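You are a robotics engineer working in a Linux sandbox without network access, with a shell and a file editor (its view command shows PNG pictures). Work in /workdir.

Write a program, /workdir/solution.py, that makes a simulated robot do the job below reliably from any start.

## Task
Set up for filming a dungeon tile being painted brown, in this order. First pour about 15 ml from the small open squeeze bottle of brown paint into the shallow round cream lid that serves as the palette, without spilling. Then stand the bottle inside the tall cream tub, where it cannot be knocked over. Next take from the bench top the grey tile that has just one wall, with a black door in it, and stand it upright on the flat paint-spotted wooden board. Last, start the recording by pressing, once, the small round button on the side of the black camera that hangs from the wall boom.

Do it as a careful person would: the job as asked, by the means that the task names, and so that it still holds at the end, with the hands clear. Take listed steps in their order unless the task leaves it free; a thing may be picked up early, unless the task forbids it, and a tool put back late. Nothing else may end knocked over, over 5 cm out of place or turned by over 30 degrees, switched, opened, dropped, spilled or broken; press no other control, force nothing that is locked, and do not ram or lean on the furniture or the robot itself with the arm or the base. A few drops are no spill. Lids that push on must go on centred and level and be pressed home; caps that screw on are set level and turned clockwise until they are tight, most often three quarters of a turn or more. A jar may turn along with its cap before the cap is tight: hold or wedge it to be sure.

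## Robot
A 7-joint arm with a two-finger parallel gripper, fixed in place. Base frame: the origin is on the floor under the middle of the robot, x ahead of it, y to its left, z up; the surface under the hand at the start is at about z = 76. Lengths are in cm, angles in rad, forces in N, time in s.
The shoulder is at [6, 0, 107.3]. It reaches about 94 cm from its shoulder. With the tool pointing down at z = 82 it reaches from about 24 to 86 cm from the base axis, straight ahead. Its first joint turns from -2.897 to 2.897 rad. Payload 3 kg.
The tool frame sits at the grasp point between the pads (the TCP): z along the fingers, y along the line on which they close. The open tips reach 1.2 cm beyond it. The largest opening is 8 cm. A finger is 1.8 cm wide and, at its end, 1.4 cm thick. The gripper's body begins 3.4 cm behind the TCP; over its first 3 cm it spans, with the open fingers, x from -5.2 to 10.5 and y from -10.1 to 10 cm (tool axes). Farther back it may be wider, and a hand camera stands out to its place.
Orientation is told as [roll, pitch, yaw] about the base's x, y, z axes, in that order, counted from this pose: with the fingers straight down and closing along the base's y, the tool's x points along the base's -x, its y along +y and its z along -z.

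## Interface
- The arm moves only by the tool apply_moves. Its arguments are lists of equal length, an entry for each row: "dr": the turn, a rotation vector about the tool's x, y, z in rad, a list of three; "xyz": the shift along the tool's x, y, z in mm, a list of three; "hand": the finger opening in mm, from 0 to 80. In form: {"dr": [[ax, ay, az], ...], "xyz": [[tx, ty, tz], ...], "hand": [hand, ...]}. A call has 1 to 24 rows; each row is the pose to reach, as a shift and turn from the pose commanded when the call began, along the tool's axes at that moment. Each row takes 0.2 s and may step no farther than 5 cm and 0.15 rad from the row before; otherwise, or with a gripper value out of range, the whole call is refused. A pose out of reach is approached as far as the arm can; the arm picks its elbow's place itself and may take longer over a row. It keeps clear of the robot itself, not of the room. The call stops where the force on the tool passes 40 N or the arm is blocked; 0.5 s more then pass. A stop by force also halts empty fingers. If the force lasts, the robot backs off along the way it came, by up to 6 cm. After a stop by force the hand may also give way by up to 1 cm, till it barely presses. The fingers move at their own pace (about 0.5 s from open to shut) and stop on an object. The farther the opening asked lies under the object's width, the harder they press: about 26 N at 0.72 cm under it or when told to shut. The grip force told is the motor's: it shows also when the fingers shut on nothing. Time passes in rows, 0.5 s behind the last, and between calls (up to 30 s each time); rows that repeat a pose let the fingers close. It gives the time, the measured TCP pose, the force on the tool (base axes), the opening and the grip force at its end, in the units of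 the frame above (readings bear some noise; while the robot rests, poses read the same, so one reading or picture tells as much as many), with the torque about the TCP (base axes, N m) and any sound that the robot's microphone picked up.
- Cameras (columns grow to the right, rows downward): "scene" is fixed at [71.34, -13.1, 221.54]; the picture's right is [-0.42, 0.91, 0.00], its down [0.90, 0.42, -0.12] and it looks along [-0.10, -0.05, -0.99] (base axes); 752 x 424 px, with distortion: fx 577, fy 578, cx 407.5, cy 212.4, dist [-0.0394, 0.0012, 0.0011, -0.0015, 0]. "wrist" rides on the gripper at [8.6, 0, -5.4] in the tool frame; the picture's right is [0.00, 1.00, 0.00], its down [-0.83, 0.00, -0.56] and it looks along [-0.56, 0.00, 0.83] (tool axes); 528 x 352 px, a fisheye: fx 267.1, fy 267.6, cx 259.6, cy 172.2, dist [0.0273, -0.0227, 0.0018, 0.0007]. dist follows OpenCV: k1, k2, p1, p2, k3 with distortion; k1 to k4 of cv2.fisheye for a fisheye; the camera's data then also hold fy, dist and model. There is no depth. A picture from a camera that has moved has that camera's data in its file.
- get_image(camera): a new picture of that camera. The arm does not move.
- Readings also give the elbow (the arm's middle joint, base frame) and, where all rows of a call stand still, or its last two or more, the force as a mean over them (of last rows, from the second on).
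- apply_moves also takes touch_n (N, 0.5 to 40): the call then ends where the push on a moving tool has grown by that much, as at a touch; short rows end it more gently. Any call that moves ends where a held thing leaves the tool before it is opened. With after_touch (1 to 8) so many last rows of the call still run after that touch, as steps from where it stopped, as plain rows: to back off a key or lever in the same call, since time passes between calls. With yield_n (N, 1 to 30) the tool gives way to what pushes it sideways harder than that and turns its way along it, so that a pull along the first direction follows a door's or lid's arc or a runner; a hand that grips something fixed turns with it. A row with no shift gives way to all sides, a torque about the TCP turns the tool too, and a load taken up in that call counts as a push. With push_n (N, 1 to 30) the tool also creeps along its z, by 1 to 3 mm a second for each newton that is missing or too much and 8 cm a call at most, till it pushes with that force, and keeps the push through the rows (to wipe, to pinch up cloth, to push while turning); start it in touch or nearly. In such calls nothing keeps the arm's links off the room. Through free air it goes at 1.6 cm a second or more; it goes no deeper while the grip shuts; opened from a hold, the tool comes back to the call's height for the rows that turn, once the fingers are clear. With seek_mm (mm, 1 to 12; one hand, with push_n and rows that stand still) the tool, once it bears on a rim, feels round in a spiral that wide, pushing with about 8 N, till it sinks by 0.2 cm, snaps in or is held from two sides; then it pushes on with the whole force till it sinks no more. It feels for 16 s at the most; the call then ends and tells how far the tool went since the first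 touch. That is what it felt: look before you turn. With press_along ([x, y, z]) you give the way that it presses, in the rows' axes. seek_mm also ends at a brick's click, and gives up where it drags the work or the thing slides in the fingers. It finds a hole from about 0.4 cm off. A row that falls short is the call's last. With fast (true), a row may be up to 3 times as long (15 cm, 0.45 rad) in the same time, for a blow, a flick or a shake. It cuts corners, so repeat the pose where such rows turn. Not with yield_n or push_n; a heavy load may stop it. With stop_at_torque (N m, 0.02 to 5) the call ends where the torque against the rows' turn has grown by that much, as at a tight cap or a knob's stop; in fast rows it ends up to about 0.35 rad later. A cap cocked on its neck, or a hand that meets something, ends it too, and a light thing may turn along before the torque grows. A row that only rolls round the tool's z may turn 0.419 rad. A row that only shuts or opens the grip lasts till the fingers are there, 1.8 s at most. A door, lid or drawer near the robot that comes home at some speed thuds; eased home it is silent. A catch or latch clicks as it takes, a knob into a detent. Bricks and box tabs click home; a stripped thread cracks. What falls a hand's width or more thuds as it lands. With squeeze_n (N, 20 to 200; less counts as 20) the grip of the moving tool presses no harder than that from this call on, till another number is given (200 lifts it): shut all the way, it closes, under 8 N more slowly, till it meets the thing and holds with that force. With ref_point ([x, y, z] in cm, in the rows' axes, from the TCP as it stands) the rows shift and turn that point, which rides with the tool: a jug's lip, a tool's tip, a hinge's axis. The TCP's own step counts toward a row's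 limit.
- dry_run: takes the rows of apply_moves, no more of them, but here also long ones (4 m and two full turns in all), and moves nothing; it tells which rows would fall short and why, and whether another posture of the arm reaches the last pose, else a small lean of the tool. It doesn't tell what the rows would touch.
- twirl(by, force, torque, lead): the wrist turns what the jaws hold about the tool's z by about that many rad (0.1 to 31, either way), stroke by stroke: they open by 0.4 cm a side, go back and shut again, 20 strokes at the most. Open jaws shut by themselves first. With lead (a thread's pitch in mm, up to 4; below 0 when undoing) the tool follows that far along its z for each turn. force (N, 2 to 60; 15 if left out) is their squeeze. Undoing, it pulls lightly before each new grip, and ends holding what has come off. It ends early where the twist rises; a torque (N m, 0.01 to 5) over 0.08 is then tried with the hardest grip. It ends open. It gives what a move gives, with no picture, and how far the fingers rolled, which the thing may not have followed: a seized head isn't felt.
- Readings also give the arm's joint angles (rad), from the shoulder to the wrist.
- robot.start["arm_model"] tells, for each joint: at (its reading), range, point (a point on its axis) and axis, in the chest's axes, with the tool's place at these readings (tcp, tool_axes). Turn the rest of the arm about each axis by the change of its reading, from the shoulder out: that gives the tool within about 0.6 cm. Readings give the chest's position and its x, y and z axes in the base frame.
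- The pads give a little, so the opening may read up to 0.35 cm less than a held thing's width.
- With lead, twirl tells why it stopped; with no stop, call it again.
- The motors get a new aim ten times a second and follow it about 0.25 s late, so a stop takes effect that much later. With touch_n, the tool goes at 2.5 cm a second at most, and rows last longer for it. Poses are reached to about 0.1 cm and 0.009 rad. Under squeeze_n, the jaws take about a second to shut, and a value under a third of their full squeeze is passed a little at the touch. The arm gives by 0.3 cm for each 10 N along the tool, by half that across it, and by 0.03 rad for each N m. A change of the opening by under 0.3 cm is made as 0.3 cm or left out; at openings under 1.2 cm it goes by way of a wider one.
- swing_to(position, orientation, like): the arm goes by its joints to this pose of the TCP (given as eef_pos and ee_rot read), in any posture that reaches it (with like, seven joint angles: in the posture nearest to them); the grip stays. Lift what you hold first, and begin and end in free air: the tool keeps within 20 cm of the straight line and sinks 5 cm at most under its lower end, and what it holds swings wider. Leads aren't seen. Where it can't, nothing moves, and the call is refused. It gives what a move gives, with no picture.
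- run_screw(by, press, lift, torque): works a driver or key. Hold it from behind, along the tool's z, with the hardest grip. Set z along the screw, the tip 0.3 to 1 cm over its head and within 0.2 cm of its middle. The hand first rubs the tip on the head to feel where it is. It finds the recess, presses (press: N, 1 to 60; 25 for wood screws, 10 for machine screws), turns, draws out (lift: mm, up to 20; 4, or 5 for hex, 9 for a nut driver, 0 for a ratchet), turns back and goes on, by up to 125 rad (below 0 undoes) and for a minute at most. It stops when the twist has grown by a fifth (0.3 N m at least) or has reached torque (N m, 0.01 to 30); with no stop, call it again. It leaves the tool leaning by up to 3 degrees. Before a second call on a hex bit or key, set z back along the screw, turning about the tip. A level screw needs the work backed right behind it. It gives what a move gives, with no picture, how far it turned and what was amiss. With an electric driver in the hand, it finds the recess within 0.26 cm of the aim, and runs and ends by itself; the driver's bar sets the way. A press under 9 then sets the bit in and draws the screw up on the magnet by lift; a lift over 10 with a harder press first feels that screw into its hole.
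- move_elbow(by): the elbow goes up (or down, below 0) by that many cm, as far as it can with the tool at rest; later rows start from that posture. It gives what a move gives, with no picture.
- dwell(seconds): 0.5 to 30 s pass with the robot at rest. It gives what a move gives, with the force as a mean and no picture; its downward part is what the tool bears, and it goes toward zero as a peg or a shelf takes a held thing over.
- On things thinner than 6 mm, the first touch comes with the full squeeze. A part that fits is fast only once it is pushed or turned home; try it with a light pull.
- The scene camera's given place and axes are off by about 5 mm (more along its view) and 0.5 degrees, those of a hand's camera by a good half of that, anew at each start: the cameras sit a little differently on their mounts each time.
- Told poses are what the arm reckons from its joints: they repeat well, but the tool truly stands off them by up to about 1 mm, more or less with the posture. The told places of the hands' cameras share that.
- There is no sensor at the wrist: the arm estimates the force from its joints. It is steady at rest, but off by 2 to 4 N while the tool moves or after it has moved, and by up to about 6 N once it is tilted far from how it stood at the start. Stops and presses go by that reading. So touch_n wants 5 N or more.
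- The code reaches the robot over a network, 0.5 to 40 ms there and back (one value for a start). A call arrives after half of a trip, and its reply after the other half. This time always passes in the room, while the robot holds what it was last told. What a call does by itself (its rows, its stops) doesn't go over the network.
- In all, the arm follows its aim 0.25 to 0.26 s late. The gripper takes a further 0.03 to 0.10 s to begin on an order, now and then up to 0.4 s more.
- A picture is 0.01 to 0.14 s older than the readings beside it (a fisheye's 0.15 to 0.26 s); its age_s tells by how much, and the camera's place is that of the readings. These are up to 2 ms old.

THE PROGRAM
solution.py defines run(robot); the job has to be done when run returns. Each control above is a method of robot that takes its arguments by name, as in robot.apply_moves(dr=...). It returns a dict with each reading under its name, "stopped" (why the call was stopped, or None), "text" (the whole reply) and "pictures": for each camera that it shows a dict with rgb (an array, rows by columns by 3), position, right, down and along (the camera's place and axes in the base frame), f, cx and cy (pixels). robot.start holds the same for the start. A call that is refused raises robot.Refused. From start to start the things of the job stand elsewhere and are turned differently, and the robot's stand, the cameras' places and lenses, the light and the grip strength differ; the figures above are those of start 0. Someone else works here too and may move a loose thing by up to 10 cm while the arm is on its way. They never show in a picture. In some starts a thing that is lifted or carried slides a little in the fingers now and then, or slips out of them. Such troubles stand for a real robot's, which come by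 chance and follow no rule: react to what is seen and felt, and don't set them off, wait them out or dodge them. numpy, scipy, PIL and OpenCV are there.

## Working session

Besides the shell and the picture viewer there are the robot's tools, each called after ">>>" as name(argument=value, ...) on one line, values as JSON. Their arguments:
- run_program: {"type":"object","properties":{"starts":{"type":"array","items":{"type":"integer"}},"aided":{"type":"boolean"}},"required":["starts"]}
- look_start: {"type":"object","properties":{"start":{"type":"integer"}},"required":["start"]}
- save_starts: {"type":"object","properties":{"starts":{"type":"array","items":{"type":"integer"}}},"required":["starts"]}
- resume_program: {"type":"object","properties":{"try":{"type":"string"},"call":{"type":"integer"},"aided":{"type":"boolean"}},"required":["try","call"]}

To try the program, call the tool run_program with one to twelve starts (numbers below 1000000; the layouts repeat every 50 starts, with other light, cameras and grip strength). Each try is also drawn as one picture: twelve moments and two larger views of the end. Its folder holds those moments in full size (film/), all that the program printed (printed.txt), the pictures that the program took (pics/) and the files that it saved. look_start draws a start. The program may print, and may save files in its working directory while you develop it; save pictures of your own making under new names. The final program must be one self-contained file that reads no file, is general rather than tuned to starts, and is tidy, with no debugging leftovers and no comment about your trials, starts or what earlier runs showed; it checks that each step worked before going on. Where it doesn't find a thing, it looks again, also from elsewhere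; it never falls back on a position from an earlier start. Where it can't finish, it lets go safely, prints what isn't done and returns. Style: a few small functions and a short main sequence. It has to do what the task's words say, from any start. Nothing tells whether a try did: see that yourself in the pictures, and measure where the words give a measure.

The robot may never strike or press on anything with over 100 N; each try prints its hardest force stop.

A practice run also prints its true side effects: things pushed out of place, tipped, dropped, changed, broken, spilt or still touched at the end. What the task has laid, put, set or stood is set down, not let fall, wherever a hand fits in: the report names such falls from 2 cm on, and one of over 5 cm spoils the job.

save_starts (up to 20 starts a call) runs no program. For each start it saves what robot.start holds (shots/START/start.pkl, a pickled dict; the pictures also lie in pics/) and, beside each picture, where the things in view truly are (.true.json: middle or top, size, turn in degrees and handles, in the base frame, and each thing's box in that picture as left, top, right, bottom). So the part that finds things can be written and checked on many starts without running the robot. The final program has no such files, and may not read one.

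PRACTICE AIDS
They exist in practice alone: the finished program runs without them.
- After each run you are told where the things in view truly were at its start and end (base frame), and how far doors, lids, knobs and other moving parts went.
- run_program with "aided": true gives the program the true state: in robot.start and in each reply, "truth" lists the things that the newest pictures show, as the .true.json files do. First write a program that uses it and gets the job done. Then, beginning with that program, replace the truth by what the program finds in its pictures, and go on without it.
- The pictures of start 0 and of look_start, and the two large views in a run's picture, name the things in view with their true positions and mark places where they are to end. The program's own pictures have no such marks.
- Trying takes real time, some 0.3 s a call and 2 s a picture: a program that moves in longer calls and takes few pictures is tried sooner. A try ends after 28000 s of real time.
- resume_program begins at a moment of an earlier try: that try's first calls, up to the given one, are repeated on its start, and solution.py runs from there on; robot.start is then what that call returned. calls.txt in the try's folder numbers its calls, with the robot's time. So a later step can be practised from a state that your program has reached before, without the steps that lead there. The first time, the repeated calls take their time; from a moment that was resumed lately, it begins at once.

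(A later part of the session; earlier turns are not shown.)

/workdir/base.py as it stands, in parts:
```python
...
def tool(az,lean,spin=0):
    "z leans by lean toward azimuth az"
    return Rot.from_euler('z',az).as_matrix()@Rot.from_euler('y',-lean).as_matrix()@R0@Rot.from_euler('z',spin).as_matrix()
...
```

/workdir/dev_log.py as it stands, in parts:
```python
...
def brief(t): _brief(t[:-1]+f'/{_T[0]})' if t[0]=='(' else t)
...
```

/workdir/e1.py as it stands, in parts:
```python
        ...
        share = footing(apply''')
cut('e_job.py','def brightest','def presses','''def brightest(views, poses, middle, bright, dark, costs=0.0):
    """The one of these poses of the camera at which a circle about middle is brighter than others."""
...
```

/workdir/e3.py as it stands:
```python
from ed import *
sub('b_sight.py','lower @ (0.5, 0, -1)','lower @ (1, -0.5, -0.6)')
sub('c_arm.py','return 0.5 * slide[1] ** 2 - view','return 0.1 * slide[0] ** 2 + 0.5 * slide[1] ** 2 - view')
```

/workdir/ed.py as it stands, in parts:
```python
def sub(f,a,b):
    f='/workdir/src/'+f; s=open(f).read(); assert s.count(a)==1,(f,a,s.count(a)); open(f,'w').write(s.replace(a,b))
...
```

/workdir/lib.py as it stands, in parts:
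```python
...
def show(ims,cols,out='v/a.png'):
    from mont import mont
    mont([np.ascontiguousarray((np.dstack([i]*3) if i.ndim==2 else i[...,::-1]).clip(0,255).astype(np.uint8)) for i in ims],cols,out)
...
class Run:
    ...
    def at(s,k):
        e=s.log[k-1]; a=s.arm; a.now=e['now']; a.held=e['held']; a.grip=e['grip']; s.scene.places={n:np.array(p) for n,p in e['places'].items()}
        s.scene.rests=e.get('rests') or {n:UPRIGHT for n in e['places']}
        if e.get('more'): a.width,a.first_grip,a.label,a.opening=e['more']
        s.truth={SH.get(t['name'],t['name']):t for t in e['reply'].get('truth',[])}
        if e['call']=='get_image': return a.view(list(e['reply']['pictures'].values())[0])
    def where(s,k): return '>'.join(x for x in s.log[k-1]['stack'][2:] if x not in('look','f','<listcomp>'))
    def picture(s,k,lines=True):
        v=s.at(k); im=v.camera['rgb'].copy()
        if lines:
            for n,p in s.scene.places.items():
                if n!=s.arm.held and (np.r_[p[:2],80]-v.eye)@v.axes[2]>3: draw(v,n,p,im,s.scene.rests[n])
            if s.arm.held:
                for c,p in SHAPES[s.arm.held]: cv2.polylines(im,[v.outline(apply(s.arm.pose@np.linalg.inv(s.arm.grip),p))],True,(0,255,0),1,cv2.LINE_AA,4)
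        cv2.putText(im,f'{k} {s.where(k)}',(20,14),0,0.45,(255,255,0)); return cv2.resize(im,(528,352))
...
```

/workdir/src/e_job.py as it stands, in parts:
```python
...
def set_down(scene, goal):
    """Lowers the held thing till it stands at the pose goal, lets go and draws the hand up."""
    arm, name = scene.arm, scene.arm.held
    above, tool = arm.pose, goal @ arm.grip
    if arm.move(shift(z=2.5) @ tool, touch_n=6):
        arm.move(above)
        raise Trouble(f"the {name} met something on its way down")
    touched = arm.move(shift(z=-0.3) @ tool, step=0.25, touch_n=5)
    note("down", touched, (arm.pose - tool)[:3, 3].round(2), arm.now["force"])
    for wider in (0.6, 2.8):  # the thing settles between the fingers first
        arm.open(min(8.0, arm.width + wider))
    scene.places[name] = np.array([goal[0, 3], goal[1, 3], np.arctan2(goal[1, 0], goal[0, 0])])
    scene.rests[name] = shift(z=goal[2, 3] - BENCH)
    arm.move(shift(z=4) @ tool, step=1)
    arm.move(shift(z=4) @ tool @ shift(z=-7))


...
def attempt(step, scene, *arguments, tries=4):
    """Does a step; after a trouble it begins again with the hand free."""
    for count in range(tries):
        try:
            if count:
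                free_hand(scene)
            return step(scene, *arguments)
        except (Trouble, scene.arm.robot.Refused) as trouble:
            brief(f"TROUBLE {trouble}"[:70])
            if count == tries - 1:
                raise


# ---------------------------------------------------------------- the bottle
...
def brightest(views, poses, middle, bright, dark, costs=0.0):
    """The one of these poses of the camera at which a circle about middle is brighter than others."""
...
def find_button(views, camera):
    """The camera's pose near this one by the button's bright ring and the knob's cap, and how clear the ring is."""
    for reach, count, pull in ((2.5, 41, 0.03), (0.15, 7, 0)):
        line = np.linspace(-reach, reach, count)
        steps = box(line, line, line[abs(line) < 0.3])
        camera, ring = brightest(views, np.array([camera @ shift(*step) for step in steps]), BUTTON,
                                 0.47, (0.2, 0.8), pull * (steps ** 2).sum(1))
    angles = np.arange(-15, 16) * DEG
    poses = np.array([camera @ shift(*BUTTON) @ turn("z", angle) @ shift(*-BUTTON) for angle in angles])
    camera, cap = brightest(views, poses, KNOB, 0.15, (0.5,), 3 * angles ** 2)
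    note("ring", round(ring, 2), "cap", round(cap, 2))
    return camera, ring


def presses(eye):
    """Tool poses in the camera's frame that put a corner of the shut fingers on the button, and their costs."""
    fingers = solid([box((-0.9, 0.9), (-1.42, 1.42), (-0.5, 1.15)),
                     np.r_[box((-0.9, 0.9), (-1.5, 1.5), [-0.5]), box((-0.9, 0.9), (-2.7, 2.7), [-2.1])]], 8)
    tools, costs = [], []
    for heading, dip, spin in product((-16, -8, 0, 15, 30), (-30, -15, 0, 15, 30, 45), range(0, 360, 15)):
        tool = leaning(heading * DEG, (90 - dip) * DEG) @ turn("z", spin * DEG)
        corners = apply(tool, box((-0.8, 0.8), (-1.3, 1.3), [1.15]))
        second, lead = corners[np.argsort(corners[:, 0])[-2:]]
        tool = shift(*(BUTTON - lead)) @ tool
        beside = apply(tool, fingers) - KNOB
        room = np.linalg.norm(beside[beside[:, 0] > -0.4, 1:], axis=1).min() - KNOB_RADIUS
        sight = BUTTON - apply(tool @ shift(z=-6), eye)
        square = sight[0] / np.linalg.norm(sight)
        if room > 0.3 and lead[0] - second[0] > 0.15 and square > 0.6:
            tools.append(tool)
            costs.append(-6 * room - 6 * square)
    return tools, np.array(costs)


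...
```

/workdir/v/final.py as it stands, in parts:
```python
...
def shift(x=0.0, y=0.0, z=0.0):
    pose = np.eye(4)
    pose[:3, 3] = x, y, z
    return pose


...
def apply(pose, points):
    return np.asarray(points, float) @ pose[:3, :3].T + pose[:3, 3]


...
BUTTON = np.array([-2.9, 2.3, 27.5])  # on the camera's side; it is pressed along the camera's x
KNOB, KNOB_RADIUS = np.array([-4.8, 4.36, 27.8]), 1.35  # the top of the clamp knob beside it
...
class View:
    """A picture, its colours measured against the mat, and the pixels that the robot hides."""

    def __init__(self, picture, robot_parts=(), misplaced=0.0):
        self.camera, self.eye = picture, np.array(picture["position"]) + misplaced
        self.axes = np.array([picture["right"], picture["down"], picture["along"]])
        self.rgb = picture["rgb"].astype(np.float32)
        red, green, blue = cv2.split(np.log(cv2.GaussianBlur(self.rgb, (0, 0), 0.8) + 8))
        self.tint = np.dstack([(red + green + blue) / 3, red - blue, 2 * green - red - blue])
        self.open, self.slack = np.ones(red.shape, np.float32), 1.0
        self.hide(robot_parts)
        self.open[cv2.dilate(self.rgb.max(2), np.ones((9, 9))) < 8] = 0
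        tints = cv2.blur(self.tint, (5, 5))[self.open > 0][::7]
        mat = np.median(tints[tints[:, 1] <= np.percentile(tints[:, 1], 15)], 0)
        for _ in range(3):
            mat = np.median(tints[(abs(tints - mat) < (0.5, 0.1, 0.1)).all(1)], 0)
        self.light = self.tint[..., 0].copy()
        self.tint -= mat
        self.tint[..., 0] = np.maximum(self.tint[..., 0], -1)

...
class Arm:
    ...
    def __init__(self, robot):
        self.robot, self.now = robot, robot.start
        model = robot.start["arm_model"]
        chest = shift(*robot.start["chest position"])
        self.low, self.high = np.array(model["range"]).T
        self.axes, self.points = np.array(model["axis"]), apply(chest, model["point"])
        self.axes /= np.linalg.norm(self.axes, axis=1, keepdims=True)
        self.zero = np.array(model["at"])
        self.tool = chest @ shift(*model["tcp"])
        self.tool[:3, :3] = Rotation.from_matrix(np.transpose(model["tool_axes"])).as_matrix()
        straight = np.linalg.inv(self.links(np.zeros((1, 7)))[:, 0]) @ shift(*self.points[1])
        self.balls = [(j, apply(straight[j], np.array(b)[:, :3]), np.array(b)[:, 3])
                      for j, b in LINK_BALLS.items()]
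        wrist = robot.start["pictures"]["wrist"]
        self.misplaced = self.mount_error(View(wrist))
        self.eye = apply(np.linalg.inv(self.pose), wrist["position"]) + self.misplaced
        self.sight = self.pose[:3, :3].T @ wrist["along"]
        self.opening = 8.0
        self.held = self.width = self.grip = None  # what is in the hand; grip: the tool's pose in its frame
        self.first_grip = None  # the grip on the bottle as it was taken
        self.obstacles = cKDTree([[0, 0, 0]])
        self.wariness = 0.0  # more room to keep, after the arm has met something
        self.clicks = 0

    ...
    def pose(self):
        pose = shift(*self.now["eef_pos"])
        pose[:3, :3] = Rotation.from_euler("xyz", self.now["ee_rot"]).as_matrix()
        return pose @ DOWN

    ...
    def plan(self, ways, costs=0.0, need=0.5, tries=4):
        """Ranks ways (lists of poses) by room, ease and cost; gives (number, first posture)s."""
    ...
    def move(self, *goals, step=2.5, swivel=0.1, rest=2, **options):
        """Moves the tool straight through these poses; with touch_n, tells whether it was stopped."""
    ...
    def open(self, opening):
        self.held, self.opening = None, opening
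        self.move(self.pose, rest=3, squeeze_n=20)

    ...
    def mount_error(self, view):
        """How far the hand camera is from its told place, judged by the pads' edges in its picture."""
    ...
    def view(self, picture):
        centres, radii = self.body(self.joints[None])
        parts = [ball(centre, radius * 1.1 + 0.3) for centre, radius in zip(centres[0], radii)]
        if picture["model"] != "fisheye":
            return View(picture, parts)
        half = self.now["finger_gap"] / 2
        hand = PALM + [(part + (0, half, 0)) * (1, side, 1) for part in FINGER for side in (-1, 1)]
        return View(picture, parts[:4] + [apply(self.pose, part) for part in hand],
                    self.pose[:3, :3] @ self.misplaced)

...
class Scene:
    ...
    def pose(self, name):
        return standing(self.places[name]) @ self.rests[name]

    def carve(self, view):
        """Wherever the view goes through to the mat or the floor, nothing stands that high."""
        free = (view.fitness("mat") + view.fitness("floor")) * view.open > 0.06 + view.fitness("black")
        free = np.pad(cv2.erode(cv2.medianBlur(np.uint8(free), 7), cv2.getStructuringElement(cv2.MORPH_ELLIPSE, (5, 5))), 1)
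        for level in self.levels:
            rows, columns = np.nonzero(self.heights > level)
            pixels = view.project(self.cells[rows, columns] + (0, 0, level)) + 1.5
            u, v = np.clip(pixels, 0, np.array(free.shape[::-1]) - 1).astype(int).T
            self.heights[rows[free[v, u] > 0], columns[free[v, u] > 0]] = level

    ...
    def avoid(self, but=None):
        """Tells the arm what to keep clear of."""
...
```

View /workdir/v/a.png

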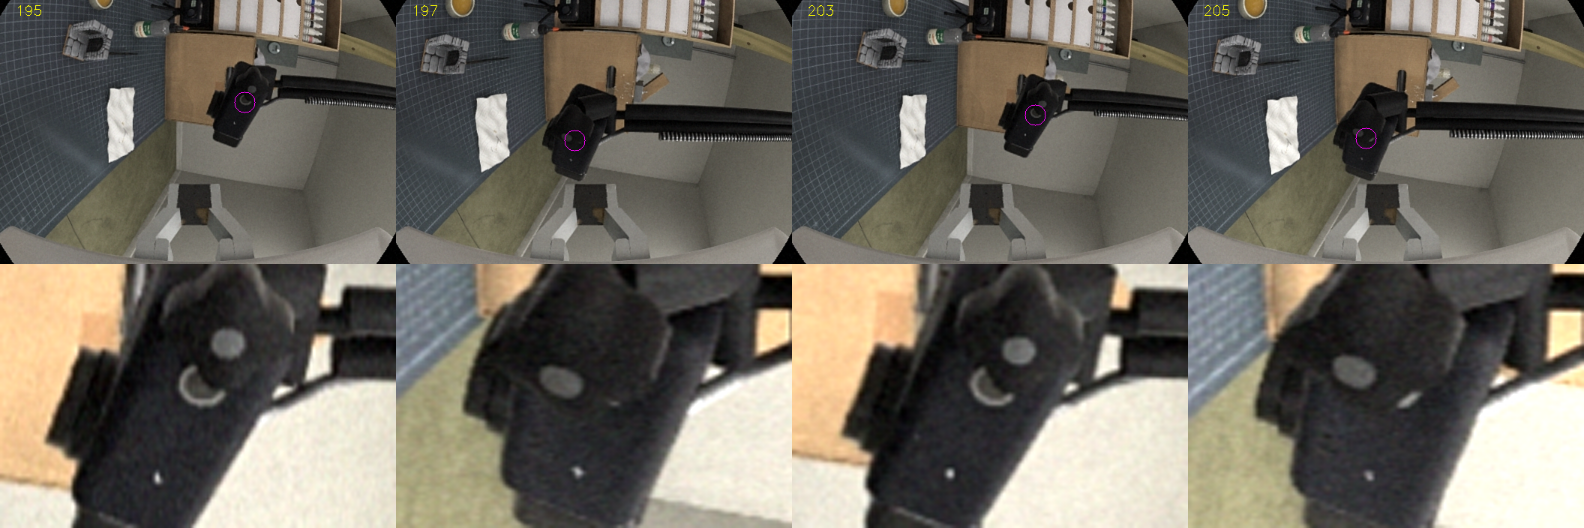

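```bash
cd /workdir && export OMP_NUM_THREADS=1 OPENBLAS_NUM_THREADS=1 && cat > t88.py <<'E'
from lib import *
note=lambda *a:None
best={}
for f in sorted(glob.glob('runs/0[5-9]*')):
    if os.path.exists(f+'/log.pkl') and f[5:8]>='053': best[int(f.split('start')[1])]=f
def margin(tool,eye):
    m=[]
    for off in ((0,-3,-8),(0,2,-5)):
        s=apply(tool@shift(*off),eye)-BUTTON
        m.append(np.linalg.norm((BUTTON+s*(KNOB-BUTTON)[0]/s[0]-KNOB)[1:])-KNOB_RADIUS)
    return m
for s,f in sorted(best.items()):
    r=Run(f[5:]); ks=[k for k in range(1,len(r.log)+1) if 'press_button' in r.where(k)]
    if not ks: continue
    pics=[k for k in ks if k in r.pics]
    r.at(pics[0]); cam=r.scene.pose('camera'); used=np.linalg.inv(cam)@r.arm.pose@shift(0,3,8)
    r.at(ks[0]); a=r.arm; tools,costs=presses(a.eye); M=np.array([margin(t,a.eye) for t in tools])
    way=lambda tool:[cam@tool@shift(0,-3,-8),cam@tool@shift(0,2,-5),cam@shift(-3)@tool]
    r.scene.avoid(); rk=a.plan([way(t) for t in tools],costs,0.3); ok=sorted({n for n,_ in rk})
    q=[l for l in open(f+'/printed.txt').read().split('|') if 'button [' in l][0].split()[-1]
    print(s,'q',q,'used',np.round(margin(used,a.eye),2),'tools',len(tools),(M.min(1)>0.5).sum(),'feasible',len(ok),[(M[ok].min(1)>t).sum() for t in (0.3,0.5,0.7)],flush=True)
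E
python3 t88.py
```

```text
21 q 0.96 used [1.64 1.77] tools 17 10 feasible 17 [np.int64(10), np.int64(10), np.int64(10)]
22 q 0.36 used [-0.63 -0.78] tools 17 10 feasible 16 [np.int64(9), np.int64(9), np.int64(9)]
26 q 0.90 used [1.31 0.73] tools 17 10 feasible 14 [np.int64(10), np.int64(10), np.int64(10)]
27 q 0.94 used [2.17 1.96] tools 17 10 feasible 15 [np.int64(9), np.int64(9), np.int64(9)]
28 q 0.95 used [1.7  1.84] tools 17 10 feasible 14 [np.int64(9), np.int64(9), np.int64(9)]
29 q 0.92 used [1.34 0.75] tools 17 10 feasible 16 [np.int64(10), np.int64(10), np.int64(10)]
30 q 0.94 used [1.33 0.72] tools 17 10 feasible 17 [np.int64(10), np.int64(10), np.int64(10)]
31 q 0.92 used [1.31 0.7 ] tools 17 10 feasible 16 [np.int64(10), np.int64(10), np.int64(10)]
32 q 0.91 used [1.32 0.73] tools 17 10 feasible 17 [np.int64(10), np.int64(10), np.int64(10)]
33 q 0.96 used [1.7  1.84] tools 17 10 feasible 16 [np.int64(10), np.int64(10), np.int64(10)]
34 q 0.94 used [1.71 1.85] tools 17 10 feasible 16 [np.int64(9), np.int64(9), np.int64(9)]
35 q 0.95 used [1.28 0.68] tools 17 10 feasible 15 [np.int64(9), np.int64(9), np.int64(8)]
36 q 0.90 used [1.34 0.75] tools 17 10 feasible 17 [np.int64(10), np.int64(10), np.int64(10)]
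37 q 0.93 used [1.66 1.79] tools 17 10 feasible 17 [np.int64(10), np.int64(10), np.int64(10)]
38 q 0.93 used [1.32 0.73] tools 17 10 feasible 17 [np.int64(10), np.int64(10), np.int64(10)]
39 q 0.93 used [2.13 1.91] tools 17 10 feasible 15 [np.int64(9), np.int64(9), np.int64(9)]
400 q 0.90 used [1.32 0.74] tools 17 10 feasible 17 [np.int64(10), np.int64(10), np.int64(10)]
401 q 0.95 used [1.29 0.69] tools 17 10 feasible 17 [np.int64(10), np.int64(10), np.int64(9)]
402 q 0.94 used [2.16 1.93] tools 17 10 feasible 15 [np.int64(9), np.int64(9), np.int64(9)]
403 q 0.89 used [2.14 1.92] tools 17 10 feasible 10 [np.int64(8), np.int64(8), np.int64(8)]
404 q 0.95 used [1.4  0.78] tools 19 10 feasible 16 [np.int64(11), np.int64(10), np.int64(10)]
405 q 0.96 used [2.18 1.95] tools 17 10 feasible 16 [np.int64(9), np.int64(9), np.int64(9)]
406 q 0.89 used [1.32 0.72] tools 17 10 feasible 14 [np.int64(9), np.int64(9), np.int64(9)]
407 q 0.90 used [1.36 0.75] tools 17 10 feasible 17 [np.int64(10), np.int64(10), np.int64(10)]
408 q 0.97 used [1.57 2.07] tools 17 10 feasible 17 [np.int64(10), np.int64(10), np.int64(9)]
409 q 0.95 used [1.33 0.72] tools 17 10 feasible 17 [np.int64(10), np.int64(10), np.int64(10)]
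410 q 0.92 used [1.72 1.85] tools 17 10 feasible 15 [np.int64(10), np.int64(10), np.int64(10)]
411 q 0.95 used [1.74 1.89] tools 17 10 feasible 17 [np.int64(10), np.int64(10), np.int64(10)]
412 q 0.31 used [-0.59 -0.87] tools 17 10 feasible 16 [np.int64(10), np.int64(10), np.int64(10)]
413 q 0.95 used [1.68 1.81] tools 17 10 feasible 15 [np.int64(9), np.int64(9), np.int64(9)]
414 q 0.91 used [1.3  0.68] tools 17 10 feasible 16 [np.int64(10), np.int64(10), np.int64(9)]
415 q 0.95 used [1.68 1.8 ] tools 19 10 feasible 14 [np.int64(8), np.int64(7), np.int64(7)]
416 q 0.94 used [1.36 0.74] tools 17 10 feasible 17 [np.int64(10), np.int64(10), np.int64(10)]
417 q 0.97 used [1.73 1.88] tools 17 10 feasible 16 [np.int64(9), np.int64(9), np.int64(9)]
418 q 0.95 used [1.31 0.68] tools 17 10 feasible 14 [np.int64(10), np.int64(10), np.int64(9)]
419 q 0.96 used [1.52 2.01] tools 17 10 feasible 15 [np.int64(8), np.int64(8), np.int64(8)]
```

```bash
cd /workdir && export OMP_NUM_THREADS=1 OPENBLAS_NUM_THREADS=1 && python3 - <<'E'
from lib import *
note=lambda *a:None
r=Run('059_start412'); a=r.arm
tools,costs=presses(a.eye)
for t,c in zip(tools,costs):
    s=BUTTON-apply(t@shift(z=-6),a.eye); m=[]
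    for off in ((0,-3,-8),(0,2,-5)):
        u=apply(t@shift(*off),a.eye)-BUTTON
        m.append(np.linalg.norm((BUTTON+u*(KNOB-BUTTON)[0]/u[0]-KNOB)[1:])-KNOB_RADIUS)
    print((s/np.linalg.norm(s)).round(2),np.round(m,2),round(c,1))
ks=[k for k in r.pics if 'stow' in r.where(k) and ('watch' in r.where(k) or 'reach>confirm' in r.where(k)) and 'take' not in r.where(k)]
show([r.picture(k) for k in ks]+[r.picture(k,False) for k in ks],len(ks))
E
grep "confirm tub" runs/05[4569]*/notes.txt | awk '{print $NF}' | sort -n | head -12 | tr '\n' ' '
```

```text
[ 0.67 -0.71  0.23] [ 0.24 -0.77] -6.2
[0.79 0.4  0.47] [1.64 2.32] -6.9
[ 0.75 -0.65 -0.11] [-0.8  -0.71] -6.6
[0.83 0.34 0.43] [1.57 1.94] -7.1
[ 0.69 -0.64  0.35] [ 0.54 -0.44] -6.2
[0.8  0.49 0.33] [1.69 2.39] -6.9
[ 0.75 -0.65  0.14] [-0.1  -0.88] -6.5
[0.86 0.49 0.13] [1.58 2.05] -7.2
[ 0.75 -0.65 -0.14] [-0.59 -0.88] -6.9
[ 0.86  0.49 -0.13] [1.7  1.84] -7.5
[ 0.69 -0.64 -0.35] [-0.67 -0.22] -6.1
[ 0.8   0.49 -0.33] [2.   1.87] -6.8
[ 0.7   0.51 -0.51] [2.64 2.07] -6.2
[ 0.7  -0.54 -0.47] [-0.39  0.19] -6.5
[ 0.8   0.56 -0.2 ] [2.18 1.95] -7.2
[ 0.67  0.68 -0.3 ] [3.2  2.38] -6.2
[ 0.97  0.13 -0.22] [1.31 0.73] -8.1
0.14 0.45 0.5 0.5 0.51 0.51 0.52 0.52 0.53 0.54 0.55 0.56 
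```

View /workdir/v/a.png

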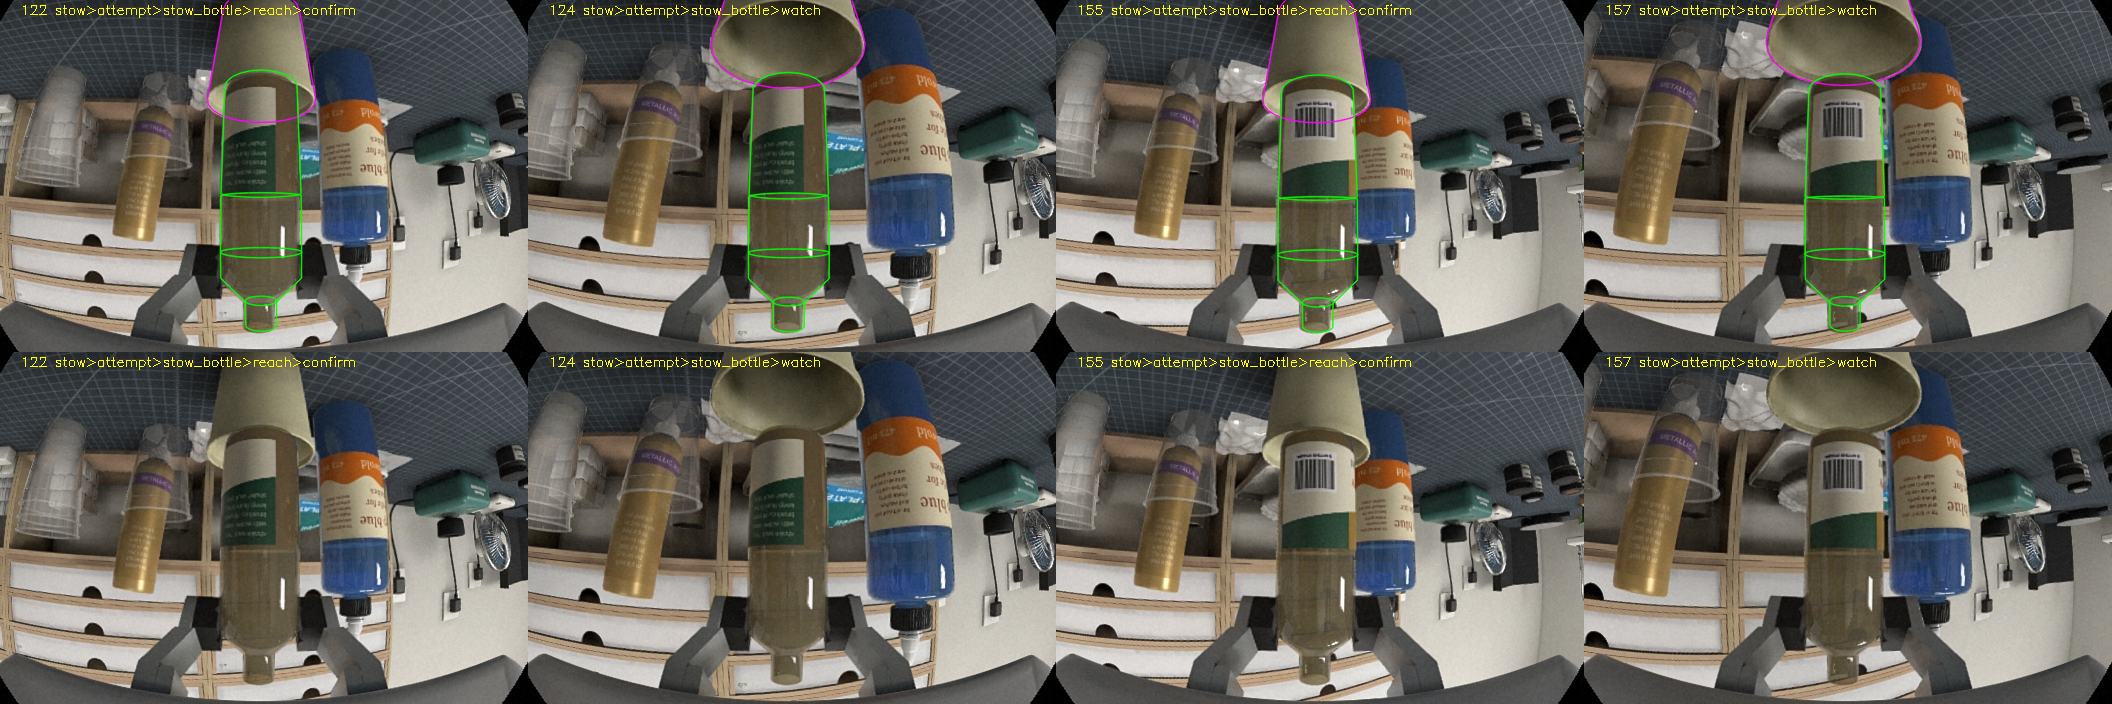

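```bash
cd /workdir && export OMP_NUM_THREADS=1 OPENBLAS_NUM_THREADS=1 && cat > t89.py <<'E'
from lib import *
note=lambda *a:None
for f in sorted(g for a in sys.argv[1:] for g in glob.glob(f'runs/{a}*')):
    r=Run(f[5:]); M=[];K=[]
    for k in r.pics:
        if r.log[k-1]['args']['camera']!='wrist': continue
        v=r.at(k); red,green,blue=cv2.split(np.log(cv2.GaussianBlur(v.rgb,(0,0),0.8)+8))
        raw=np.dstack([(red+green+blue)/3,red-blue,2*green-red-blue]); M.append(np.median((raw-v.tint).reshape(-1,3),0)); K.append(k)
    M=np.array(M); m=np.median(M,0); bad=(abs(M-m)>(0.6,0.06,0.06)).any(1)
    print(f[5:],m.round(2),'sd',M[~bad].std(0).round(3),'first',(M[0]-m).round(2),[(k,r.where(k)[-14:],(x-m).round(2).tolist()) for k,x,b in zip(K,M.astype(float),bad) if b and 'button' not in r.where(k)],flush=True)
E
python3 t89.py 059 056
```

```text
056_start400 [ 4.11 -0.13  0.05] sd [0.069 0.005 0.015] first [ 0.01  0.   -0.02] []
056_start401 [ 4.36 -0.13 -0.01] sd [0.084 0.009 0.01 ] first [ 0.17 -0.01  0.  ] []
056_start402 [ 4.32 -0.15  0.02] sd [0.1   0.009 0.006] first [-0.03 -0.01  0.  ] []
056_start403 [ 4.15 -0.21 -0.03] sd [0.109 0.006 0.019] first [ 0.17 -0.   -0.01] []
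056_start404 [ 4.33 -0.16  0.01] sd [0.087 0.007 0.013] first [ 0.07 -0.01 -0.01] []
056_start405 [ 4.27 -0.1   0.  ] sd [0.085 0.009 0.011] first [ 0.08 -0.01 -0.  ] []
056_start406 [ 4.39 -0.19 -0.  ] sd [0.127 0.009 0.015] first [ 0.06 -0.   -0.01] []
056_start407 [ 4.32 -0.11 -0.04] sd [0.122 0.006 0.014] first [ 0.14 -0.   -0.02] []
056_start408 [ 4.3  -0.15  0.02] sd [0.109 0.008 0.013] first [ 0.1  -0.   -0.01] []
056_start409 [ 4.31 -0.13  0.01] sd [0.082 0.005 0.018] first [ 0.05 -0.   -0.03] []
059_start410 [ 4.38 -0.09 -0.01] sd [0.128 0.007 0.014] first [ 0.    0.   -0.01] []
059_start411 [ 4.26 -0.15 -0.  ] sd [0.089 0.006 0.012] first [ 0.11 -0.   -0.01] []
059_start412 [ 4.25 -0.12  0.01] sd [0.113 0.009 0.01 ] first [ 0.16 -0.01 -0.01] [(124, 'w_bottle>watch', [-0.14, -0.22, -0.03])]
059_start413 [ 4.39 -0.24  0.01] sd [0.081 0.006 0.017] first [ 0.21 -0.   -0.02] []
059_start414 [ 4.33 -0.24  0.01] sd [0.08  0.004 0.009] first [ 0.09 -0.   -0.01] []
059_start415 [ 4.35 -0.21 -0.01] sd [0.153 0.005 0.022] first [ 0.19  0.   -0.02] []
059_start416 [ 4.14 -0.07  0.02] sd [0.098 0.009 0.014] first [ 0.16 -0.   -0.02] []
059_start417 [ 4.49 -0.09  0.01] sd [0.079 0.004 0.01 ] first [ 0.14  0.   -0.01] []
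059_start418 [ 4.21 -0.17 -0.  ] sd [0.086 0.007 0.011] first [ 0.19 -0.   -0.01] []
059_start419 [ 4.21 -0.12  0.01] sd [0.096 0.009 0.012] first [ 0.09 -0.01 -0.01] []
```

```bash
cd /workdir && export OMP_NUM_THREADS=1 OPENBLAS_NUM_THREADS=1 && python3 - <<'E'
from ed import *
sub('b_sight.py','''    """A picture, its colours measured against the mat, and the pixels that the robot hides."""

    def __init__(self, picture, robot_parts=(), misplaced=0.0):''','''    """A picture, its colours measured against the mat, and the pixels that the robot hides.

    The mat is the coolest colour in most pictures of a camera; the list coolest gathers these."""

    def __init__(self, picture, coolest, robot_parts=(), misplaced=0.0):''')
sub('b_sight.py','''        mat = np.median(tints[tints[:, 1] <= np.percentile(tints[:, 1], 15)], 0)
        for _ in range(3):
            mat = np.median(tints[(abs(tints - mat) < (0.5, 0.1, 0.1)).all(1)], 0)
''','''        coolest.append(np.median(tints[tints[:, 1] <= np.percentile(tints[:, 1], 15)], 0))
        mat = np.median(coolest, 0)
        for _ in range(3):
            mat = np.median(np.r_[[mat], tints[(abs(tints - mat) < (0.5, 0.1, 0.1)).all(1)]], 0)
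''')
sub('c_arm.py','''        self.misplaced = self.mount_error(View(wrist))
''','''        self.coolest = {"scene": [], "wrist": []}
        self.misplaced = self.mount_error(View(wrist, []))
''')
sub('c_arm.py','return View(picture, parts)','return View(picture, self.coolest["scene"], parts)')
sub('c_arm.py','return View(picture, parts[:4] +','return View(picture, self.coolest["wrist"], parts[:4] +')
sub('e_job.py','''        square = sight[0] / np.linalg.norm(sight)
        if room > 0.3 and lead[0] - second[0] > 0.15 and square > 0.6:
''','''        square, past_knob, _ = sight / np.linalg.norm(sight)
        if room > 0.3 and lead[0] - second[0] > 0.15 and square > 0.6 and past_knob > 0:
''')
sub('d_scene.py','''        free = np.pad(cv2.erode(cv2.medianBlur(np.uint8(free), 7), cv2.getStructuringElement(cv2.MORPH_ELLIPSE, (5, 5))), 1)
''','''        disc = cv2.getStructuringElement(cv2.MORPH_ELLIPSE, (5, 5))
        free = np.pad(cv2.erode(cv2.medianBlur(np.uint8(free), 7), disc), 1)
''')
sub('e_job.py','''    touched = arm.move(shift(z=-0.3) @ tool, step=0.25, touch_n=5)
    note("down", touched, (arm.pose - tool)[:3, 3].round(2), arm.now["force"])
''','''    arm.move(shift(z=-0.3) @ tool, step=0.25, touch_n=5)
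    note("down", arm.now["stopped"], (arm.pose - tool)[:3, 3].round(2), arm.now["force"])
''')
sub('e_job.py','''    camera, cap = brightest(views, poses, KNOB, 0.15, (0.5,), 3 * angles ** 2)
    note("ring", round(ring, 2), "cap", round(cap, 2))
    return camera, ring
''','''    return brightest(views, poses, KNOB, 0.15, (0.5,), 3 * angles ** 2)[0], ring
''')
sub('e_job.py','''            brief(f"TROUBLE {trouble}"[:70])
            if count == tries - 1:
                raise
''','''            if count == tries - 1:
                raise
            print(f"Trying again, as {trouble}.")
''')
E
python3 t89.py 059_start412; python3 mkfinal.py v/final.py; sh mk.sh dev_log.py
```

```text
059_start412 [ 4.25 -0.12  0.01] sd [0.112 0.009 0.01 ] first [ 0.16 -0.01 -0.01] []
1301 lines
1374 solution.py
```

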